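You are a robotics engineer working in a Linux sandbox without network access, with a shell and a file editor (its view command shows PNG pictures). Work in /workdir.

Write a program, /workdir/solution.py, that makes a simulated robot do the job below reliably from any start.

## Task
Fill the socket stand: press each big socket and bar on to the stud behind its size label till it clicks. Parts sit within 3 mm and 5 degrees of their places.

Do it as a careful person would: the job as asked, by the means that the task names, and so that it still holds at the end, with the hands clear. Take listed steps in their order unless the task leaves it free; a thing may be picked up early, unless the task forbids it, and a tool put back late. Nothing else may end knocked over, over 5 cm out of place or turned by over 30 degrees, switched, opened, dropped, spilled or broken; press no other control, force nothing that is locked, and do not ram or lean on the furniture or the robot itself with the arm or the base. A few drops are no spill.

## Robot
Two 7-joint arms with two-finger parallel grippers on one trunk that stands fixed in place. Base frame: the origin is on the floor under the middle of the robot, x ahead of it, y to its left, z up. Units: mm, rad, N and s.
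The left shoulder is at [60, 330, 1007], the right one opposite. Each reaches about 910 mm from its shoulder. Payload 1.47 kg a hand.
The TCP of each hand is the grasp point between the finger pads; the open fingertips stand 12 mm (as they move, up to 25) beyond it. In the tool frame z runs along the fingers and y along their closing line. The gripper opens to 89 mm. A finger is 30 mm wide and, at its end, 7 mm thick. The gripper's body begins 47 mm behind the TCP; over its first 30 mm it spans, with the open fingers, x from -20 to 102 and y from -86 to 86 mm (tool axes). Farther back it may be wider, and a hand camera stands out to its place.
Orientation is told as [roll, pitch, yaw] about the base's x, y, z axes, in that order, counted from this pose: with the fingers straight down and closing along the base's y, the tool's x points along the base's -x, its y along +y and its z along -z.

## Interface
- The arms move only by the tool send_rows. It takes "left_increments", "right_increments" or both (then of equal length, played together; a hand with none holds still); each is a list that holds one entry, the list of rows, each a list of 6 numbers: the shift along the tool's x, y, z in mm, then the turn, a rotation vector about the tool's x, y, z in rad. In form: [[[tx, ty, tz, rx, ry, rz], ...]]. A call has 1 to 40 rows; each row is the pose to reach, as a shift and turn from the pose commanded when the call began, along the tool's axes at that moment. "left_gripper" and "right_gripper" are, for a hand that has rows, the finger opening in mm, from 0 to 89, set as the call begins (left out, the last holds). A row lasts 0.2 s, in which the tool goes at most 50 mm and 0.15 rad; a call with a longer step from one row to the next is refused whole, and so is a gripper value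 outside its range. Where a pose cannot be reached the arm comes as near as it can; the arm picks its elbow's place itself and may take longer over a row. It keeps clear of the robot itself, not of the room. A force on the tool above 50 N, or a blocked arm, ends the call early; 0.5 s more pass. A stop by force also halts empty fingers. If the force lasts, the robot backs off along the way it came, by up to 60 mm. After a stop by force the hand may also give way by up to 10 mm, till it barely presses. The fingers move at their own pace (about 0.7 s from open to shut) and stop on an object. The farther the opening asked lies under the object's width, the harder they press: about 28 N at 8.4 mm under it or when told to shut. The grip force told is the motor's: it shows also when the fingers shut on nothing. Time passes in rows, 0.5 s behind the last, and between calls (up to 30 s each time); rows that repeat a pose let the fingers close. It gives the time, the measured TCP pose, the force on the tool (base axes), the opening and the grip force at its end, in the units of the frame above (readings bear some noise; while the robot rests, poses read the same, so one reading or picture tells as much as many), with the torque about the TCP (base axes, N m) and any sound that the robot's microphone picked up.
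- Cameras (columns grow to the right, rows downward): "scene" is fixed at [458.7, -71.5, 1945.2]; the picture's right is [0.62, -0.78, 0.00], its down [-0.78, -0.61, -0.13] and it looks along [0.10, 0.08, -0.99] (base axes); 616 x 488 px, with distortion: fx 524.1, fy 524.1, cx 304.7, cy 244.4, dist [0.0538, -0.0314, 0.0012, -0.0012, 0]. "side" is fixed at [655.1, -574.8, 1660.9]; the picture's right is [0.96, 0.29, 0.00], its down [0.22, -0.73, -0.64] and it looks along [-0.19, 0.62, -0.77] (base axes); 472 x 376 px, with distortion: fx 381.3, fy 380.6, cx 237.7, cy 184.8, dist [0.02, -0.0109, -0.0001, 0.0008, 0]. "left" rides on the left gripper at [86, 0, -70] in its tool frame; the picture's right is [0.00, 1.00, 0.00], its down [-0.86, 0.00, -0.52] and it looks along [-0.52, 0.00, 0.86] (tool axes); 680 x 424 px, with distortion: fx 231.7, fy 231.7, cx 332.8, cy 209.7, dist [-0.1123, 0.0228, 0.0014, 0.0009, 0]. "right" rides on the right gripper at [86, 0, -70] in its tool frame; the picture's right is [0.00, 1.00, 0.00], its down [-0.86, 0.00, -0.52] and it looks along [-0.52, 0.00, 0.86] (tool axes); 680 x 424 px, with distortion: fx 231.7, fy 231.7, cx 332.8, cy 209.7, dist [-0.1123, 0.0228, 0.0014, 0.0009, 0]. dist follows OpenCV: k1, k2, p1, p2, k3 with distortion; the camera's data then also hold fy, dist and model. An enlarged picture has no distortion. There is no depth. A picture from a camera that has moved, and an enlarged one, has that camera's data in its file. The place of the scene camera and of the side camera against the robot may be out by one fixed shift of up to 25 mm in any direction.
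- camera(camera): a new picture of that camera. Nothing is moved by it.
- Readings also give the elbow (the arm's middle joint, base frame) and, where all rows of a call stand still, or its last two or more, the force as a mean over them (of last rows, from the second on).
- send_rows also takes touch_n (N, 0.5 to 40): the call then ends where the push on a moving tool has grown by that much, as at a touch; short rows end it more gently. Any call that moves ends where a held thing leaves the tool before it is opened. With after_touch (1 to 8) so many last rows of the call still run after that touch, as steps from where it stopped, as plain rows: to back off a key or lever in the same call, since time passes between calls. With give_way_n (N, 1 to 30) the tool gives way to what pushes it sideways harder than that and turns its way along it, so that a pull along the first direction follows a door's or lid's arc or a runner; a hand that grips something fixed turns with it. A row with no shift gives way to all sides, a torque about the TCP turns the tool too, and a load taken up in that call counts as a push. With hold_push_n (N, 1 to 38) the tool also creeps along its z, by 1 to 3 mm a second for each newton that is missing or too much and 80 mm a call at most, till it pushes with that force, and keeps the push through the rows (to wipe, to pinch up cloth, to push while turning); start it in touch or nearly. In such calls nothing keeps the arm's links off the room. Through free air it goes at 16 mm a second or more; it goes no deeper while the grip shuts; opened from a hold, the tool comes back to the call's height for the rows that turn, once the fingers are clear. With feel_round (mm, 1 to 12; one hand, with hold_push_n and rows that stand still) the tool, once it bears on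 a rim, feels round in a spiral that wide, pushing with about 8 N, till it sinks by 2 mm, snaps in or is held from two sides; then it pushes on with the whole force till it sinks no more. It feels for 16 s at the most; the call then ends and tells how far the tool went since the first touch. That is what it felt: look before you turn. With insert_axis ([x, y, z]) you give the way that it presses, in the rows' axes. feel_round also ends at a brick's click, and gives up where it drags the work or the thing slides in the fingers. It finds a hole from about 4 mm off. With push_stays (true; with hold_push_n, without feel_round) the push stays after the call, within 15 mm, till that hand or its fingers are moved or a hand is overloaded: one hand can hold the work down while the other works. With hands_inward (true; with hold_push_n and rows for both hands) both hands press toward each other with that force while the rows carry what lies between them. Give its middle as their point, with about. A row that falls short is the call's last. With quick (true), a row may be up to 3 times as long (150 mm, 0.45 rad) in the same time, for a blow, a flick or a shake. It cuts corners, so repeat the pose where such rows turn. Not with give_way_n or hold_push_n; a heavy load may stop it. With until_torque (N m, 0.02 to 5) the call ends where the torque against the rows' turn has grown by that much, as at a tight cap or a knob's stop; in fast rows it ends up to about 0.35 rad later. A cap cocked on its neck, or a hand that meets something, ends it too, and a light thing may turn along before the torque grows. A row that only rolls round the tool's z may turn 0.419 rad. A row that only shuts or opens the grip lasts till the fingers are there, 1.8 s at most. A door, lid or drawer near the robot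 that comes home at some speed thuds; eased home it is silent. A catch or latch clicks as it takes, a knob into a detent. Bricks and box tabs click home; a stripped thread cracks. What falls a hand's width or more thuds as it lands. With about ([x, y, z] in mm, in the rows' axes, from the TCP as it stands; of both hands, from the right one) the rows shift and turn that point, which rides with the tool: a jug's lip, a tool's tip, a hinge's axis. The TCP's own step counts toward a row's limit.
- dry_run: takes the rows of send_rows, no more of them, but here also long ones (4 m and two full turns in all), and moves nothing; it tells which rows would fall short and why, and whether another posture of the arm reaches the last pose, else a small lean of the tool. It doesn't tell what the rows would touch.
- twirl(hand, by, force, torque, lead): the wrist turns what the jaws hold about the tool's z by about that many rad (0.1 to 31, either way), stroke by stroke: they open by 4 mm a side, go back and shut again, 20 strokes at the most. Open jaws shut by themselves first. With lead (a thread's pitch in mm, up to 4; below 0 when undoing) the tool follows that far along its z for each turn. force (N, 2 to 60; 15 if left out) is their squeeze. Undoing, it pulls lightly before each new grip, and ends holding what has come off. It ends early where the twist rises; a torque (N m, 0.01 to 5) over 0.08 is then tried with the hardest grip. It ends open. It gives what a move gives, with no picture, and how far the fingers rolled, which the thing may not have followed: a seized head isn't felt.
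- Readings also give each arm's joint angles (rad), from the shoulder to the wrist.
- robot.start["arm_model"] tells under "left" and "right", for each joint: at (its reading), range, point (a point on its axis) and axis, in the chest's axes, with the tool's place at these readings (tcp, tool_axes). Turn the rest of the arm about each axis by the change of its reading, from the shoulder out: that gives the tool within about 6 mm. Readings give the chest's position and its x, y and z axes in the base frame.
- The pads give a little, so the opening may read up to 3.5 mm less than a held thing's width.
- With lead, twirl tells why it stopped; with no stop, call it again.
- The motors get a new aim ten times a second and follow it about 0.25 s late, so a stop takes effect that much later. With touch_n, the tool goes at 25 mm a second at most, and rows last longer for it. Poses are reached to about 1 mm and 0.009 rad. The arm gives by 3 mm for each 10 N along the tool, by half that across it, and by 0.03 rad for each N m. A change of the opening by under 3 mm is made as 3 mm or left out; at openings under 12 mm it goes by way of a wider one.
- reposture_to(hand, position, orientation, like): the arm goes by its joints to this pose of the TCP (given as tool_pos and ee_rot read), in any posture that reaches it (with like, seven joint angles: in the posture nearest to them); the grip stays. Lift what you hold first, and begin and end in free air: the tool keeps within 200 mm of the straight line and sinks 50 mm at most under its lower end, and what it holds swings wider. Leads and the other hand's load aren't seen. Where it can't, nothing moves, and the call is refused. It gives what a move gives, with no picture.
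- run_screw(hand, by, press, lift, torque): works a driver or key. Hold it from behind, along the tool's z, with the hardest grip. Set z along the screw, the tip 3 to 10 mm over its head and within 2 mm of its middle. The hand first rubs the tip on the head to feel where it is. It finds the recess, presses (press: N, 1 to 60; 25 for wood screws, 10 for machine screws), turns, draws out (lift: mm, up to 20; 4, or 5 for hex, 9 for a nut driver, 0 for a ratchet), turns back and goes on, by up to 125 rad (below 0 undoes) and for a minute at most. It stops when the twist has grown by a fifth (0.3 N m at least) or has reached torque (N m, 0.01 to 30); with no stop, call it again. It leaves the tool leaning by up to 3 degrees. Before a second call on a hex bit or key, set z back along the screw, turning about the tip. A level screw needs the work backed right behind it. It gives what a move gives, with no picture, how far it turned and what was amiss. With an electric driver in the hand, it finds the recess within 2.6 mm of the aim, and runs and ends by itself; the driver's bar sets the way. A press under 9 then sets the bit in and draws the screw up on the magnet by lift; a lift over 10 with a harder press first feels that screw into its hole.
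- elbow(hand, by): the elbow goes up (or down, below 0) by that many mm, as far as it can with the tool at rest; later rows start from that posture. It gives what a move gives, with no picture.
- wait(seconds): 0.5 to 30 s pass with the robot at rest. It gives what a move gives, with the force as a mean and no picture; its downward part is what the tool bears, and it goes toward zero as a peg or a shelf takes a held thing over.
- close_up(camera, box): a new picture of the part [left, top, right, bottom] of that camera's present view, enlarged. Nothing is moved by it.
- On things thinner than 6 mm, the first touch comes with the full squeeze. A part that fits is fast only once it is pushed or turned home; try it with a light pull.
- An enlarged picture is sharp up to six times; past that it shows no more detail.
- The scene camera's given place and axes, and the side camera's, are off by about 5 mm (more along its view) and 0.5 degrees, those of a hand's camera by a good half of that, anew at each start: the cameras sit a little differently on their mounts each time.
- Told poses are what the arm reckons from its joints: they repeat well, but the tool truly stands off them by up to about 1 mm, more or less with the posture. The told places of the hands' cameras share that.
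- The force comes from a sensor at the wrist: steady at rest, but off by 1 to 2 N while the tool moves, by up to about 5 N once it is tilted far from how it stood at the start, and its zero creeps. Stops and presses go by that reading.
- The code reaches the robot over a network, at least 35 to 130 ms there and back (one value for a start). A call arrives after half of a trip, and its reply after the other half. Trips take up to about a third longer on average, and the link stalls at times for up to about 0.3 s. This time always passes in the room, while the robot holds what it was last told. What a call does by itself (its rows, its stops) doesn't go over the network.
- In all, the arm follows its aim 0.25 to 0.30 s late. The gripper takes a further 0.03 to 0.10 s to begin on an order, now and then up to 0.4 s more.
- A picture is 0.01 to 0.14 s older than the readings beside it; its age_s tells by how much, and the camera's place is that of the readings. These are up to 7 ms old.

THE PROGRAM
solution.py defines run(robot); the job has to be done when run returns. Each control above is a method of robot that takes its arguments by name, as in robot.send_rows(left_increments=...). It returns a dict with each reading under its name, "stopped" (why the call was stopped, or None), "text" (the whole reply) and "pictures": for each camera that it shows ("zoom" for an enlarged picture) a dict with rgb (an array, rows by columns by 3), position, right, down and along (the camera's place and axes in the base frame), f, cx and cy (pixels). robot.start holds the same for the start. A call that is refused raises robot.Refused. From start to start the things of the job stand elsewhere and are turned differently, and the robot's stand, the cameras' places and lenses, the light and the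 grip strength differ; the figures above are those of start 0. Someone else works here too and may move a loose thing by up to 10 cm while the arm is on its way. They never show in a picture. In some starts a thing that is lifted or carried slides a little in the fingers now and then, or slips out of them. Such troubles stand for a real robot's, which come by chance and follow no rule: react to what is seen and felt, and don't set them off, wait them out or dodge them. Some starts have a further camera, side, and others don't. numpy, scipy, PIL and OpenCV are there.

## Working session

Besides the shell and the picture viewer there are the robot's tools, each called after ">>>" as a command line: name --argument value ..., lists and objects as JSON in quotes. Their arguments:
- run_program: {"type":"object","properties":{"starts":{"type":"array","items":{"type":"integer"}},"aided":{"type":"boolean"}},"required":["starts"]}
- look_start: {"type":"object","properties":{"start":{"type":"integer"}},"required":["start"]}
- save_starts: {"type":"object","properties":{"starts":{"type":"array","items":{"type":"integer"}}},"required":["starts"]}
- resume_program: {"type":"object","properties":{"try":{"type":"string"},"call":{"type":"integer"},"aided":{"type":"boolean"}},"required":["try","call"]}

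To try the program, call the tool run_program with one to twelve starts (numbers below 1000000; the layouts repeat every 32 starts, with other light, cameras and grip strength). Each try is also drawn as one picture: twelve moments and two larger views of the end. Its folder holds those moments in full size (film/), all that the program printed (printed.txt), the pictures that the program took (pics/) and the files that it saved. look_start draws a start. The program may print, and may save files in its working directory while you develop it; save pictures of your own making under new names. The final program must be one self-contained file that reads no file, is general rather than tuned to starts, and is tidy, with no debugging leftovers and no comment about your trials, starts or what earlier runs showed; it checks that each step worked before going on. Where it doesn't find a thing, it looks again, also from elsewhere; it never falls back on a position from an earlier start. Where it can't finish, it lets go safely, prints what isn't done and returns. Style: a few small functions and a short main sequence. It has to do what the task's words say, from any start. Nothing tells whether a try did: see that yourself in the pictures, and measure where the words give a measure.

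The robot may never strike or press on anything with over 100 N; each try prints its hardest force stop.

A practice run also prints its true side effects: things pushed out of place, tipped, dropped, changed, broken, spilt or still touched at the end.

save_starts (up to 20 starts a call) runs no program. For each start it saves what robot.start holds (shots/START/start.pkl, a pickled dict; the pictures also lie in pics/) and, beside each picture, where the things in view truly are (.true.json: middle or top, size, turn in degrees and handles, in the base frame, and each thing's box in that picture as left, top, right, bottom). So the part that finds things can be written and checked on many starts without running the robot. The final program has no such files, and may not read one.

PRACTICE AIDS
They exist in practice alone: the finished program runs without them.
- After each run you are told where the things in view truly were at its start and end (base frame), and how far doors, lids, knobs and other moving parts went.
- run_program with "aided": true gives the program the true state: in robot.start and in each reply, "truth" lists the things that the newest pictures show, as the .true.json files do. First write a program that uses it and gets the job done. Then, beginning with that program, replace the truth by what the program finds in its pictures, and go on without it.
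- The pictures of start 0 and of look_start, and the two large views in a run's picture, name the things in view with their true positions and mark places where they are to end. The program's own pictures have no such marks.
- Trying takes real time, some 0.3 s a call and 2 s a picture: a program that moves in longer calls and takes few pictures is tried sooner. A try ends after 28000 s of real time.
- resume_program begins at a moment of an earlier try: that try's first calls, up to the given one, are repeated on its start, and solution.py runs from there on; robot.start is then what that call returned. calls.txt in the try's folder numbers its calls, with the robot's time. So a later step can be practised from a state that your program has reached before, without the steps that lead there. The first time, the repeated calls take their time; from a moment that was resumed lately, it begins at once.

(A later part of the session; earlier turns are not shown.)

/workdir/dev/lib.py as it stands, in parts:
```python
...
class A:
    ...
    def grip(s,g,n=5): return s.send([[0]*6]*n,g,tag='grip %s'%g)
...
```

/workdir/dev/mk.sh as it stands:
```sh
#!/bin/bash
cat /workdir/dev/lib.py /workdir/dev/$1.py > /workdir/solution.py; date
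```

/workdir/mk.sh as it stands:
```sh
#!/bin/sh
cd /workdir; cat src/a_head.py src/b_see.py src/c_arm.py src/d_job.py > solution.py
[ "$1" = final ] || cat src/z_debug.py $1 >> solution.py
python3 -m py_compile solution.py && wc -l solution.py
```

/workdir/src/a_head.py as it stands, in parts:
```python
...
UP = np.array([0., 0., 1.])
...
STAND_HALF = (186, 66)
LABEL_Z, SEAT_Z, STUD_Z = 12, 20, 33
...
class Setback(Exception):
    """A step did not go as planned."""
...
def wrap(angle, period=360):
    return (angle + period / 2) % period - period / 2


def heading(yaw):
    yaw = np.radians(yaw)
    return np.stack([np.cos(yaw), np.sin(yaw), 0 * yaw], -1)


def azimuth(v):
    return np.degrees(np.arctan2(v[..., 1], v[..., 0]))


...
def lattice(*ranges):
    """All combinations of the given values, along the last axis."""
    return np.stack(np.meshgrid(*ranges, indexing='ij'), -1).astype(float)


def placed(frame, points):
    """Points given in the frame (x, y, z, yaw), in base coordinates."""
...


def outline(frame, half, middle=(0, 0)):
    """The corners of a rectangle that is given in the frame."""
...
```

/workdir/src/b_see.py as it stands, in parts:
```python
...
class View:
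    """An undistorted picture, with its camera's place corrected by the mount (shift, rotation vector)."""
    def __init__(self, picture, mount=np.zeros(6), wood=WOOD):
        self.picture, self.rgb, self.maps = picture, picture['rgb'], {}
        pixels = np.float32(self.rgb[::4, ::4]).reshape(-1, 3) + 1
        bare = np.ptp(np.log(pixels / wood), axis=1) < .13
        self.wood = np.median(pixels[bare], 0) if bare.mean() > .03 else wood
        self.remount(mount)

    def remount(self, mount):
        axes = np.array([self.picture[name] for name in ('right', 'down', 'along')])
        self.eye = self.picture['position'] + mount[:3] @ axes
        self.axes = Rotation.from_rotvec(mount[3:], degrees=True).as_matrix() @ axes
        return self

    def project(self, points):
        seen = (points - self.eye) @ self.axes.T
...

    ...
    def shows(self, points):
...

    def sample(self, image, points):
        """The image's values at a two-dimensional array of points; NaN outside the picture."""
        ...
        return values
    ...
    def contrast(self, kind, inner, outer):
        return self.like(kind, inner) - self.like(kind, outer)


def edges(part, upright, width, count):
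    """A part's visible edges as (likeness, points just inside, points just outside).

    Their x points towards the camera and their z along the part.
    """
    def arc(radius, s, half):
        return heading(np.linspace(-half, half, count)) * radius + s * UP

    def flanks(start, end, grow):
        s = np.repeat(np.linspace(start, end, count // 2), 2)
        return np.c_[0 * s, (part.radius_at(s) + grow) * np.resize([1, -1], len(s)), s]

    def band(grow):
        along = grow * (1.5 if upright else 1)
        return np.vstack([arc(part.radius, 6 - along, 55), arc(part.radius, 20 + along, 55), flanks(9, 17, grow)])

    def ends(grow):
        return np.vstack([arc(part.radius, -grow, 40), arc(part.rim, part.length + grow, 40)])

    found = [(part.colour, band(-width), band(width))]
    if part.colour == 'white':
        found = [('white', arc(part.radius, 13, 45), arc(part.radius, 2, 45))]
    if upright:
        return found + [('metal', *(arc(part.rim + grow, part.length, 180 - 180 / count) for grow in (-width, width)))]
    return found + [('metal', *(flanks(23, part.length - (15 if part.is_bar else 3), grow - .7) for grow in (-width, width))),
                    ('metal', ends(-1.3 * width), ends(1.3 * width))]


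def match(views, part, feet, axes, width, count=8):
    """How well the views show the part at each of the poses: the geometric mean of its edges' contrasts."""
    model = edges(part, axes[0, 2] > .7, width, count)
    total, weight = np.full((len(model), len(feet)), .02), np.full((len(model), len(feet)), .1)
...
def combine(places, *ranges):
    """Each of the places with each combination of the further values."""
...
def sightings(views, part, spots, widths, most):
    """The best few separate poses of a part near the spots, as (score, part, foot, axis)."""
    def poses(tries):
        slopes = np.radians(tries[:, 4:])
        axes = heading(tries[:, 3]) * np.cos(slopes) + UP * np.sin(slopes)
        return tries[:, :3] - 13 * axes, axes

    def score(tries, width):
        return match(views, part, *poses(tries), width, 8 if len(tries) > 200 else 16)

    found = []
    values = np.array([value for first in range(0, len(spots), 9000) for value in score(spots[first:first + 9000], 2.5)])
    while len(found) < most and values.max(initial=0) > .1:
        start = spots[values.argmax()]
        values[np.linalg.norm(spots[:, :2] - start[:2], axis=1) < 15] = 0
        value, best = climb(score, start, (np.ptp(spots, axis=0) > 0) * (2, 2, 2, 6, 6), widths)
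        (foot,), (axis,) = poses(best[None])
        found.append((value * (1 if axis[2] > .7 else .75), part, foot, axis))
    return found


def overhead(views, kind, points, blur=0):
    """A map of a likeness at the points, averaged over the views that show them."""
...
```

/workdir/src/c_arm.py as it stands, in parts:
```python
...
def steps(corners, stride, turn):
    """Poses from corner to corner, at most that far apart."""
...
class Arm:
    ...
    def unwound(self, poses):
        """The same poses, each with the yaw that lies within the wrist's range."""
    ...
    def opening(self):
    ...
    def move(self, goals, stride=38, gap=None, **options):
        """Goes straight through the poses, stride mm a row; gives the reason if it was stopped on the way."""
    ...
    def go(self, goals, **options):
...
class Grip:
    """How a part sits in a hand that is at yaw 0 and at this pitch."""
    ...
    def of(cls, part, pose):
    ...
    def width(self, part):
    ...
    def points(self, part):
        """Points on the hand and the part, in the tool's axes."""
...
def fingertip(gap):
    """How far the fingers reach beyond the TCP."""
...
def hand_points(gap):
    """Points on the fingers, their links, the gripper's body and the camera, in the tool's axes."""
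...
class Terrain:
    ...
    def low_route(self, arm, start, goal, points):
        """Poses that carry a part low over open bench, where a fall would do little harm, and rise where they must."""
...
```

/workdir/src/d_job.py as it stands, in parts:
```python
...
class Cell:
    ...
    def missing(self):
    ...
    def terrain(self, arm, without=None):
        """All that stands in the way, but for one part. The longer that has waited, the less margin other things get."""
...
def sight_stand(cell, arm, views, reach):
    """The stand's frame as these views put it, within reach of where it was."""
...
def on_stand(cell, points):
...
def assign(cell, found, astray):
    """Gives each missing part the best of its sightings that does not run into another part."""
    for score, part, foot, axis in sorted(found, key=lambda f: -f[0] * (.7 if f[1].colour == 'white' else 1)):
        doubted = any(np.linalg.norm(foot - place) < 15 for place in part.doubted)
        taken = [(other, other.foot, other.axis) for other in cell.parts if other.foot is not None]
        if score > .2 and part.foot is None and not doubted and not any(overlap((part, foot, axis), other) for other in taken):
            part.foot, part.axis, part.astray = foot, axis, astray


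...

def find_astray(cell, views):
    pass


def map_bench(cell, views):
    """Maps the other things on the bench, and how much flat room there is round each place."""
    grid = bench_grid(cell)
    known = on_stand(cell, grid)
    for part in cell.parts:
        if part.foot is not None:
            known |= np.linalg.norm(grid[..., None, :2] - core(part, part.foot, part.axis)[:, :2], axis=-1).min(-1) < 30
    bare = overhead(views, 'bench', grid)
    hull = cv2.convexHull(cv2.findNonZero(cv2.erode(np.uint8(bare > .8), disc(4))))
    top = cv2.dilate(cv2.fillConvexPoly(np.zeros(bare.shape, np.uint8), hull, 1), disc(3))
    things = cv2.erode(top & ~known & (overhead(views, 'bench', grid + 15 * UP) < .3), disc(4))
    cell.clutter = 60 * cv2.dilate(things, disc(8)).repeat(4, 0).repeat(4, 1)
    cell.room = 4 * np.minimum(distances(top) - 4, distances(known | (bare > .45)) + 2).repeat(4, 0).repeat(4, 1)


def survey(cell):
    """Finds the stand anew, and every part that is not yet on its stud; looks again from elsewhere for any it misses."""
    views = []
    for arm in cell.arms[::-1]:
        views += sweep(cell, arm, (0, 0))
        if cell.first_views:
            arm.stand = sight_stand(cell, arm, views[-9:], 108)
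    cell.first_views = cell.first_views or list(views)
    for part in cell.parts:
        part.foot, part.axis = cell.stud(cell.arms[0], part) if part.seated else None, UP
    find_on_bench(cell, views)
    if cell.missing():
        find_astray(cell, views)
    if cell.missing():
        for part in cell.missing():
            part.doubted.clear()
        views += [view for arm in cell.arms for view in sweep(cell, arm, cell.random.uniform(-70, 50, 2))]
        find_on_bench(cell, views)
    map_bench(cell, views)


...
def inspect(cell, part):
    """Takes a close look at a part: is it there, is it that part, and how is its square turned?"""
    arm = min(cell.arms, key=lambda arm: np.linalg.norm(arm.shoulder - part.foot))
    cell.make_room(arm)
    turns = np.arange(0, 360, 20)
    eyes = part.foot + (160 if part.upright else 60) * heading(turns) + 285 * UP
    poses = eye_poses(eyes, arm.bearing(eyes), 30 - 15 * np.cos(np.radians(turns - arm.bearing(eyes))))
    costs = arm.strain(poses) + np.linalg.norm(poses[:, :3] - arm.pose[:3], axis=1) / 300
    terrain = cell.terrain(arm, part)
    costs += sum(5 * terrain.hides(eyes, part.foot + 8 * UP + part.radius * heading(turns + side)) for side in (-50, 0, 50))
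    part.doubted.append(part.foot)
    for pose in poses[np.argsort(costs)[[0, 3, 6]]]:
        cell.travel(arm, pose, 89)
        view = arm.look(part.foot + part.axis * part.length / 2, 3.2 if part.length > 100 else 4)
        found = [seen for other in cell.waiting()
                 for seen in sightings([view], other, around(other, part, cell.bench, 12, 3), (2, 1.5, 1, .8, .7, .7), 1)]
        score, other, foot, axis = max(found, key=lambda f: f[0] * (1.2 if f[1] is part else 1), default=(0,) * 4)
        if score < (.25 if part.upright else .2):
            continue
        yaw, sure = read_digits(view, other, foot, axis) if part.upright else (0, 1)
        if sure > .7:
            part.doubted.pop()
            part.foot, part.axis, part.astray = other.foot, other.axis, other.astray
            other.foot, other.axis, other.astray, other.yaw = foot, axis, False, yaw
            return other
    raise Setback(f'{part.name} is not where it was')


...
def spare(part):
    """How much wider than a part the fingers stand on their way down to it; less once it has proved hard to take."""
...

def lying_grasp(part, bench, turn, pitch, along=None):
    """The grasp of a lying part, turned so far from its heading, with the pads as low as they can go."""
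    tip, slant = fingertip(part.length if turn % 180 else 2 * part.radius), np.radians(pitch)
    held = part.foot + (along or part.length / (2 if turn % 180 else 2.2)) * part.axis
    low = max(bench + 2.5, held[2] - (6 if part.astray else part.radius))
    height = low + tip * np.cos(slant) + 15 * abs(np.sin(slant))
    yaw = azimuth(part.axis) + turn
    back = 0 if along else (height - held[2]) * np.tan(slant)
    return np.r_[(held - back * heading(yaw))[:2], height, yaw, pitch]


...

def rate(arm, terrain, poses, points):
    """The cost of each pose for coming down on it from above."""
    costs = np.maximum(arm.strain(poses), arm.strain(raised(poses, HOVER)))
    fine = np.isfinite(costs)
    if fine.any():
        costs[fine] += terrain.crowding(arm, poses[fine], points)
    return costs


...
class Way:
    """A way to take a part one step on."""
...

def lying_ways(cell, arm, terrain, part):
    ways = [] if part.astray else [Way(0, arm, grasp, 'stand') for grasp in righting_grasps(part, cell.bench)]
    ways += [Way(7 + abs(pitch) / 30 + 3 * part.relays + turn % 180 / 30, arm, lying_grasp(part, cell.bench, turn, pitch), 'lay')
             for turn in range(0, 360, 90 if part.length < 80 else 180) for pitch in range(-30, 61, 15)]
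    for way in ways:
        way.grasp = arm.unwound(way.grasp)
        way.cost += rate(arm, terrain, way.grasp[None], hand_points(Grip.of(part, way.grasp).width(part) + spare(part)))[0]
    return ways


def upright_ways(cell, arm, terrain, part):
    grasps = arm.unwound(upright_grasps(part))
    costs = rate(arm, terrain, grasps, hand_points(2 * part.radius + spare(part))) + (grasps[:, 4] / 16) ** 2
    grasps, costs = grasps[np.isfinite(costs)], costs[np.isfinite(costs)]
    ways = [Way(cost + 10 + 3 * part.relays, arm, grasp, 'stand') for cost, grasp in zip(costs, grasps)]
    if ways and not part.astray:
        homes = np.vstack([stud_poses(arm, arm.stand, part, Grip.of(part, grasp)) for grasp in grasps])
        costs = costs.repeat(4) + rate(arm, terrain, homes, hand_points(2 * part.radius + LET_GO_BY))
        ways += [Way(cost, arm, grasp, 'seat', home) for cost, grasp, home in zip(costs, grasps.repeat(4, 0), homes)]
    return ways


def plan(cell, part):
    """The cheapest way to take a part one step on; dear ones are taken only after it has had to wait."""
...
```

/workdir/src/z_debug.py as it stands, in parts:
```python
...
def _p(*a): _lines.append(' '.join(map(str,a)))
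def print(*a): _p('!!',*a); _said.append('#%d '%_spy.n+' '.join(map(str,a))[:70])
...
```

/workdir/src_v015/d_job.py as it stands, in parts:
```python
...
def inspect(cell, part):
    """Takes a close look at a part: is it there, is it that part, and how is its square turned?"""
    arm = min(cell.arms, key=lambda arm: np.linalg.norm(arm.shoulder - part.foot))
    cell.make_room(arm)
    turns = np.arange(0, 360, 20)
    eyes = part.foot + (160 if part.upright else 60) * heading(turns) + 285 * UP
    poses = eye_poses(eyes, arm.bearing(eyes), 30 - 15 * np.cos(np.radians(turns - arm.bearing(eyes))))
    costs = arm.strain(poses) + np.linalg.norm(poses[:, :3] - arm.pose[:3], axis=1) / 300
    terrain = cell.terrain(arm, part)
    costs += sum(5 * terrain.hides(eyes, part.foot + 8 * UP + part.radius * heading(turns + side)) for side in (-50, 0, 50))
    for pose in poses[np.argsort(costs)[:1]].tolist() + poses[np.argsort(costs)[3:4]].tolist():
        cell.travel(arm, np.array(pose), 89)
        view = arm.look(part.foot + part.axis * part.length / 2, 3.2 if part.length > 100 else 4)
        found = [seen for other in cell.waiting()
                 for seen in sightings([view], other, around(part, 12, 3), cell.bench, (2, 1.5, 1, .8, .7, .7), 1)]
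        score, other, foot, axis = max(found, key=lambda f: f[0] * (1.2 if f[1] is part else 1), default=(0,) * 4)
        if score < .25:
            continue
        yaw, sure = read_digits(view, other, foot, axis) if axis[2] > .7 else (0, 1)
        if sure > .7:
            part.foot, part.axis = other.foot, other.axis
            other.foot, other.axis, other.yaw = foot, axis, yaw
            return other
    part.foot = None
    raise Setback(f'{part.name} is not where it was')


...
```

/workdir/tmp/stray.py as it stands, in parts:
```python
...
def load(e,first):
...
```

```bash
cd /workdir; python3 - <<'E'
s=open('src/b_see.py').read()
s=s.replace('''        self.picture, self.rgb, self.maps = picture, picture['rgb'], {}
''','''        self.picture, self.rgb, self.maps = picture, picture['rgb'], {}
        self.corners = None     # where it shows the stand's corners
''')
s=s.replace('''        self.eye = self.picture['position'] + mount[:3] @ axes
''','''        self.mount, self.eye = mount, self.picture['position'] + mount[:3] @ axes
''')
s=s.replace('''        return self.like(kind, inner) - self.like(kind, outer)

''','''        return self.like(kind, inner) - self.like(kind, outer)


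class Change(View):
    """The edges that a view of the stand shows and an earlier one did not, leaving out the known parts."""

    def __init__(self, view, earlier, known):
        super().__init__(view.picture, view.mount, view.wood)
        warp = cv2.getPerspectiveTransform(np.float32(earlier.corners), np.float32(view.corners))
        rgb = cv2.warpPerspective(earlier.rgb, warp, view.rgb.shape[1::-1], borderMode=cv2.BORDER_REPLICATE)
        self.pair = view, View(dict(view.picture, rgb=rgb), view.mount, earlier.wood)
        self.blind = np.zeros(rgb.shape[:2], np.float32)
        for part in known:
            ring = Rotation.align_vectors(part.axis, UP)[0].apply(heading(np.arange(0, 360, 20))) * (part.radius + 2)
            ends = part.foot + np.vstack([ring, ring + (part.length + 1) * part.axis])
            cv2.fillConvexPoly(self.blind, cv2.convexHull(np.int32(view.project(ends))), np.nan)
        self.tones = [np.log(cv2.GaussianBlur(np.float32(one.rgb), None, .6) / one.wood + .12) for one in self.pair]
        now, before = (np.hypot(*np.gradient(tones, axis=(0, 1))).max(2) for tones in self.tones)
        self.busy = cv2.GaussianBlur(np.clip(10 * (now - cv2.dilate(before, np.ones((3, 3)))) - .15, 0, 1), None, 4)

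    def like(self, kind, points, blur=0):
        """How thick the new edges lie round the points."""
        return self.sample(self.busy + self.blind, points)

    def contrast(self, kind, inner, outer):
        if kind == 'metal':
            now, before = (self.sample(tones, inner) - self.sample(tones, outer) for tones in self.tones)
            new = np.clip(4 * np.minimum(np.abs(now), np.abs(now - before)).max(-1) - .12, 0, 1)
        else:
            now, before = (view.contrast(kind, inner, outer) for view in self.pair)
            new = now - np.maximum(before, 0)
        return new + self.sample(self.blind, inner) + self.sample(self.blind, outer)

''')
open('src/b_see.py','w').write(s)
s=open('src/d_job.py').read()
s=s.replace('''def find_astray(cell, views):
    pass
''','''def find_astray(cell, views):
    """Looks on and against the stand, by what is new there, for parts that have fallen in any way."""
    stand, known = cell.arms[0].stand, [part for part in cell.parts if part.foot is not None]
    grid = placed(stand, lattice(np.arange(-250, 251, 4), np.arange(-130, 131, 4), [0])[:, :, 0])
    changes = [Change(view, first, known) for view, first in zip(views, cell.first_views) if view.shows(grid[15:-15, 15:-15]).any()]

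    def busiest(heights, above):
        places = np.vstack([grid + height * UP for height in heights])
        busy = overhead(changes, 'new', places + above * UP)
        return places.reshape(-1, 3)[np.argsort(busy, None)[-1200:]]

    found, bands = [], busiest(range(12, 56, 6), 8)
    for part in cell.missing():
        upright = busiest(13 + np.array([LABEL_Z, SEAT_Z, 26, STUD_Z, SEAT_Z + 38]), part.length - 13)
        for spots in (combine(upright, [0], [90]), combine(bands, range(0, 360, 15), (-15, 0, 15, 40))):
            found += sightings(changes, part, spots, (2, 2, 1.5, 1.5, 1.2, 1.2), 4)
    assign(cell, found, True)
''')
s=s.replace('''            arm.stand = sight_stand(cell, arm, views[-9:], 108)
''','''            arm.stand = sight_stand(cell, arm, views[-9:], 108)
        for view in views[-9:]:
            view.corners = view.project(outline(arm.stand, STAND_HALF) + LABEL_Z * UP)
''')
open('src/d_job.py','w').write(s)
E
cat > tmp/glob3.py <<'E'
import sys; sys.path.insert(0,'tmp'); from stray import *
def case(i):
    k=pickle.load(open('tmp/cs/%02d.pkl'%i,'rb')); e=k['e']; c,views=load(e,[V(p) for p in k['first']['views']])
    for p,(f,a) in zip(c.parts,k['found']): p.foot,p.axis=f,a
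    for vs,ee in ((views,e),(c.first_views,k['first'])):
        for j,v in enumerate(vs): v.corners=v.project(outline(ee['stands'][1-j//9],STAND_HALF)+LABEL_Z*UP)
    return k,c,views
if __name__=='__main__':
  for i in [int(a) for a in sys.argv[1:]]:
    k,c,views=case(i); [p for p in c.parts if p.name==k['name']][0].foot=None
    rec=[]; orig=off.assign; miss=c.missing(); t0=time.time()
    def spy(cell,found,astray): rec.extend(found); orig(cell,found,astray)
    off.assign=spy; off.find_astray(c,views); off.assign=orig
    for p in miss:
        t=k['e']['truth'][p.name]; f=sorted([r for r in rec if r[1] is p],key=lambda r:-r[0])
        print(i,p.name,'t%d z%d'%(t['tilt'],t['centre'][2]-900),'%.0fs'%(time.time()-t0),'MISS' if p.foot is None else 'OK' if np.linalg.norm(p.foot+p.axis*p.length/2-t['centre'])<5.5 else 'WRONG',' | '.join('%.2f %s t%.0f h%.0f'%(s,np.int32((fo+a*p.length/2-t['centre']).round()),np.degrees(np.arccos(a[2])),azimuth(a)) for s,_,fo,a in f[:2]),flush=True)
    pickle.dump([(p.foot,p.axis,p.astray) for p in c.parts],open('tmp/cs/%02d.res'%i,'wb'))
E
python3 tmp/glob3.py 0 1 2 3 4 5 6 8 9 > tmp/p0.out & python3 tmp/glob3.py 7 10 11 12 13 14 15 16 17 > tmp/p1.out; wait; sort -n -s tmp/p0.out tmp/p1.out
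```

```text
0 19 t0 z30 12s OK 0.42 [ 2  3 -1] t0 h0 | 0.35 [-2 -2 -4] t29 h76
1 21 deep t85 z37 13s OK 0.34 [ 2 -1 -2] t89 h124 | 0.21 [-39  -6  22] t0 h0
2 14 t90 z-889 19s MISS 0.18 [298 332 940] t0 h0 | 0.17 [296 248 967] t0 h0
2 22 t90 z26 19s OK 0.37 [-2 -1  2] t93 h-64 | 0.25 [-12  -1  12] t107 h-30
3 14 t90 z22 11s OK 0.41 [2 0 0] t92 h75 | 0.22 [ 3 -1 13] t0 h0
4 14 t90 z22 19s OK 0.41 [3 0 0] t91 h76 | 0.22 [ 3 -1 12] t0 h0
4 22 t82 z28 19s OK 0.30 [ 2 -1  1] t80 h-1 | 0.24 [-18   4  -3] t81 h-9
5 14 t90 z22 33s OK 0.42 [3 0 0] t93 h75 | 0.23 [ 3  1 10] t0 h0
5 19 t0 z39 33s OK 0.46 [ 1  1 -1] t0 h0 | 0.34 [ 2 -2 -6] t34 h95
5 22 t82 z28 33s OK 0.29 [ 2 -1  1] t81 h-2 | 0.29 [-34 -69  20] t106 h102
6 14 t90 z22 43s OK 0.41 [2 0 1] t91 h76 | 0.21 [ 1 -6 21] t0 h0
6 19 t0 z39 43s OK 0.46 [ 1  1 -1] t0 h0 | 0.34 [ 2 -2 -5] t33 h94
6 22 t82 z28 43s OK 0.30 [-34 -69  21] t106 h102 | 0.29 [ 1 -1 -2] t86 h1
6 19 deep t3 z58 43s OK 0.32 [ 1  2 -4] t0 h0 | 0.23 [ -62 -198  -12] t0 h0
7 14 t90 z22 52s OK 0.34 [ 3 -1 -1] t100 h71 | 0.17 [-41 -88  49] t0 h0
7 19 t0 z39 52s OK 0.46 [ 1  1 -1] t0 h0 | 0.34 [ 2 -2 -6] t33 h94
7 22 t82 z28 52s MISS 0.29 [-33 -64  14] t111 h110 | 0.28 [  -2 -109  -12] t99 h46
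7 19 deep t3 z58 52s OK 0.24 [-2  1  1] t0 h0 | 0.21 [ -63 -217   13] t0 h0
7 bar 75 t108 z17 52s OK 0.44 [1 1 1] t108 h-142 | 0.24 [-23 133  43] t0 h0
8 14 t90 z-889 21s MISS 0.30 [312 -45 944] t0 h0 | 0.27 [309 -56 945] t0 h0
8 22 t0 z77 21s MISS 0.33 [ 0 -2 -2] t0 h0 | 0.24 [  2   5 -25] t0 h0
9 14 t90 z-889 21s MISS 0.26 [306 -46 942] t0 h0 | 0.24 [311 -37 942] t57 h87
9 22 t89 z47 21s OK 0.29 [-3  0  1] t98 h75 | 0.23 [ 3 32 -6] t66 h-97
10 14 t90 z22 13s OK 0.48 [0 1 0] t90 h-71 | 0.24 [-2  6 17] t0 h0
11 14 t90 z22 19s OK 0.47 [0 1 0] t91 h-71 | 0.25 [-1  7 18] t0 h0
11 22 t105 z30 19s OK 0.31 [ 1  0 -3] t102 h-26 | 0.31 [-3  3 22] t0 h0
12 14 t90 z22 32s OK 0.47 [0 1 0] t90 h-72 | 0.24 [-1  7 18] t0 h0
12 22 t105 z30 32s WRONG 0.26 [-12  -3   3] t112 h45 | 0.24 [-4  8 -6] t96 h-93
12 17 deep t0 z54 32s OK 0.41 [0 1 0] t0 h0 | 0.27 [  -4 -175   40] t0 h0
13 13 deep t83 z15 15s OK 0.48 [ 2  1 -2] t85 h-138 | 0.31 [ 3 -1 -3] t87 h-146
14 bar 125 t94 z19 11s OK 0.37 [ 1  0 -2] t94 h-88 | 0.24 [ 5  7 34] t37 h-85
15 14 t99 z24 14s OK 0.37 [-2  1  0] t99 h22 | 0.25 [-14   6   2] t107 h-73
16 14 t99 z24 26s OK 0.38 [-4  0  1] t105 h19 | 0.25 [-13   6   2] t107 h-73
16 bar 75 t0 z59 26s WRONG 0.26 [  1  -4 -11] t0 h0 | 0.21 [-72  35  -3] t0 h0
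17 bar 75 t80 z17 14s OK 0.43 [ 1  0 -2] t83 h-176 | 0.27 [-10 -33  56] t0 h0
```

```bash
cd /workdir; python3 - <<'E'
s=open('src/b_see.py').read()
s=s.replace("found.append((value * (1 if axis[2] > .7 else .75), part, foot, axis))","found.append((value, part, foot, axis))")
open('src/b_see.py','w').write(s)
s=open('src/d_job.py').read()
s=s.replace('''    for score, part, foot, axis in sorted(found, key=lambda f: -f[0] * (.7 if f[1].colour == 'white' else 1)):
''','''    found = [(score * (.75 if astray or axis[2] < .7 else 1), part, foot, axis) for score, part, foot, axis in found]
    for score, part, foot, axis in sorted(found, key=lambda f: -f[0] * (.7 if f[1].colour == 'white' else 1)):
''')
s=s.replace("        if score < (.25 if part.upright else .2):\n","        if score < .25:\n")
a=s.index('def lying_grasp(');b=s.index('def rate(')
s=s[:a]+'''def lying_grasp(part, bench, turn, pitch, shift=0, depth=16):
    """The grasp of a lying part, turned so far from its heading, with the fingertips that far below its axis."""
    tip, slant = fingertip(part.length if turn % 180 else 2 * part.radius), np.radians(pitch)
    yaw = azimuth(part.axis) + turn
    held = part.foot + part.length / (2 if turn % 180 else 2.2) * part.axis + shift * heading(yaw)
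    held[2] += shift * heading(yaw) @ part.axis * part.axis[2]
    height = max(bench + 2.5, held[2] - depth) + tip * np.cos(slant) + 15 * abs(np.sin(slant))
    return np.r_[(held - (height - held[2]) * np.tan(slant) * heading(yaw))[:2], height, yaw, pitch]


def righting_grasps(part, bench):
    """The two grasps from which a quarter turn of pitch stands a lying part on its foot."""
    grasps = np.array([lying_grasp(part, bench, turn, pitch) for turn, pitch in ((0, -30), (180, 60))])
    grasps[:, :2] = (part.foot + max(29, part.length / 2 + 7) * part.axis)[:2]
    return grasps


'''+s[b:]
a=s.index('def lying_ways(');b=s.index('def upright_ways(')
s=s[:a]+'''def lying_ways(cell, arm, terrain, part):
    """Ways to stand a lying part up, and dearer ones, off its middle or shallow if need be, to lay it somewhere better."""
    kinds = [] if part.astray else [('stand', righting_grasps(part, cell.bench), 0)]
    for turn in range(0, 360, 90 if part.length < 80 else 180):
        play = 9 if turn % 180 else part.length / 2.2 - 8
        options = lattice(range(-30, 61, 15), np.linspace(-play, play, 7), (16, 7, 3)).reshape(-1, 3)
        costs = 7 + 3 * part.relays + turn % 180 / 30 + np.abs(options - (0, 0, 16)) @ (1 / 30, 1 / 6, 1 / 4)
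        kinds.append(('lay', [lying_grasp(part, cell.bench, turn, *option) for option in options], costs))
    ways = []
    for step, grasps, costs in kinds:
        grasps = arm.unwound(grasps)
        costs += rate(arm, terrain, grasps, hand_points(Grip.of(part, grasps[0]).width(part) + spare(part)))
        ways += [Way(cost, arm, grasp, step) for cost, grasp in zip(costs, grasps)]
    return ways


'''+s[b:]
open('src/d_job.py','w').write(s)
E
cat > tmp/rescue_plan.py <<'E'
import sys; sys.path.insert(0,'tmp'); from glob3 import *
for i in map(int,sys.argv[1:]):
    k,c,views=case(i); res=pickle.load(open('tmp/cs/%02d.res'%i,'rb'))
    for p,(f,a,x) in zip(c.parts,res): p.foot,p.axis,p.astray=f,a,x
    p=[p for p in c.parts if p.name==k['name']][0]
    if p.foot is None: continue
    off.map_bench(c,views)
    for n in range(8):
        p.setbacks=p.waited=n
        try: w=plan(c,p)
        except Blocked: continue
        g=Grip.of(p,w.grasp); print(i,k['case'],'waits',n,w.arm.side,w.step,'turn %d'%wrap(w.grasp[3]-azimuth(p.axis)).round(),'pitch',w.grasp[4],'centre',g.foot+g.axis*p.length/2,'cost %.0f'%w.cost,'->',w.goal); break
    else: print(i,k['case'],'BLOCKED')
E
python3 tmp/rescue_plan.py $(seq 0 17)
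```

```text
0 013_start7:255:19 waits 0 left stand turn -15 pitch 10.0 centre [  0.   0. -20.] cost 12 -> [500.  560.  938.5  20.   10. ]
1 015_start2:536:21 deep waits 1 left lay turn -90 pitch 60.0 centre [ 30.9   0.  -17.8] cost 17 -> [534.6 390.4 931.7 -80.   60. ]
2 018_start13:334:22 waits 1 left lay turn 90 pitch 15.0 centre [ -2.6  -0.  -23.9] cost 17 -> [562.5 379.1 937.5 -20.   15. ]
3 018_start14:211:14 waits 2 right lay turn -90 pitch 15.0 centre [ 11.3  -0.  -19.9] cost 26 -> [ 508.7 -180.   930.2    0.    15. ]
4 018_start14:326:22 waits 0 right lay turn 0 pitch 15.0 centre [  7.2   0.  -20.3] cost 11 -> [ 497.3 -162.2  936.1   40.     4.8]
5 018_start14:530:19 waits 0 right stand turn 85 pitch 0.0 centre [  0.  -0. -20.] cost 11 -> [ 500.  -160.   938.9   20.     0. ]
6 018_start14:642:19 deep waits 0 left stand turn -95 pitch 0.0 centre [ -0.    0.  -39.5] cost 11 -> [520.  380.  977.9  -0.   -0. ]
7 018_start14:795:bar 75 waits 1 left lay turn -180 pitch 60.0 centre [ 51.9   0.  -10.3] cost 14 -> [532.  425.6 936.5 -80.   42.4]
9 018_start15:586:22 waits 0 right lay turn 0 pitch 0.0 centre [-4.5 -0.  -7.9] cost 9 -> [ 543.1 -218.9  923.3   20.     7.9]
10 018_start16:170:14 waits 1 right lay turn 90 pitch -30.0 centre [-14.5  -0.  -25.1] cost 18 -> [ 493.6 -375.   935.7   20.   -30. ]
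11 018_start16:283:22 waits 1 right lay turn 0 pitch -30.0 centre [-16.3   0.  -25.5] cost 16 -> [ 625.3 -369.3  943.   -60.   -18.2]
12 018_start16:648:17 deep waits 0 left stand turn -75 pitch 0.0 centre [  0.    0.  -39.5] cost 11 -> [580.  220.  977.7 -20.    0. ]
13 019_start11:618:13 deep waits 1 left lay turn -180 pitch -15.0 centre [-35.5   0.  -15.9] cost 15 -> [ 534.1  246.6  929.1 -100.    -9.8]
14 019_start2:907:bar 125 waits 1 right lay turn -180 pitch 60.0 centre [ 33.2   0.  -22.9] cost 14 -> [ 605.5 -251.   934.7  100.    55.8]
15 020_start12:535:14 waits 2 left lay turn 0 pitch 15.0 centre [ -2.   -0.  -19.8] cost 23 -> [559.4 381.  930.7 -60.   23.9]
16 020_start12:897:bar 75 waits 0 right stand turn 60 pitch 10.0 centre [  0.   -0.  -26.5] cost 11 -> [ 600.  -200.   963.8   20.    10. ]
17 020_start2:711:bar 75 waits 0 right lay turn -180 pitch 0.0 centre [-12.1  -0.  -11.3] cost 11 -> [ 578.2 -189.6  922.6  100.     7. ]
```

```bash
cd /workdir; cat > tmp/exp_drop.py <<'E'

_rng=None; _dropped={}
_carry=carry
def carry(cell,arm,part,grip,goal):
    global _rng
    if _rng is None: _rng=np.random.default_rng(int(abs(arm.stand[0])*100)); _dropped['at']=int(_rng.integers(2)); _dropped['n']=0
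    if _sys._getframe(1).f_code.co_name=='seat' and part.name not in _dropped:
        _dropped[part.name]=False; _dropped['n']+=1
        if _dropped['n']%2==_dropped['at']:
            route=steps(cell.terrain(arm,part).low_route(arm,arm.pose,goal,grip.points(part)),5,3)
            over=np.flatnonzero(on_stand(cell,route[:,:3])); at=over[_rng.integers(len(over))]
            arm.go(route[:at+1][::-4][::-1],stride=22); _p('   DROP',part.name,route[at]); arm.move(route[at],gap=arm.opening()+4); _dropped[part.name]=True
            raise Setback('dropped '+part.name)
    _carry(cell,arm,part,grip,goal)
E
./mk.sh tmp/exp_drop.py
```

```text
1439 solution.py
```

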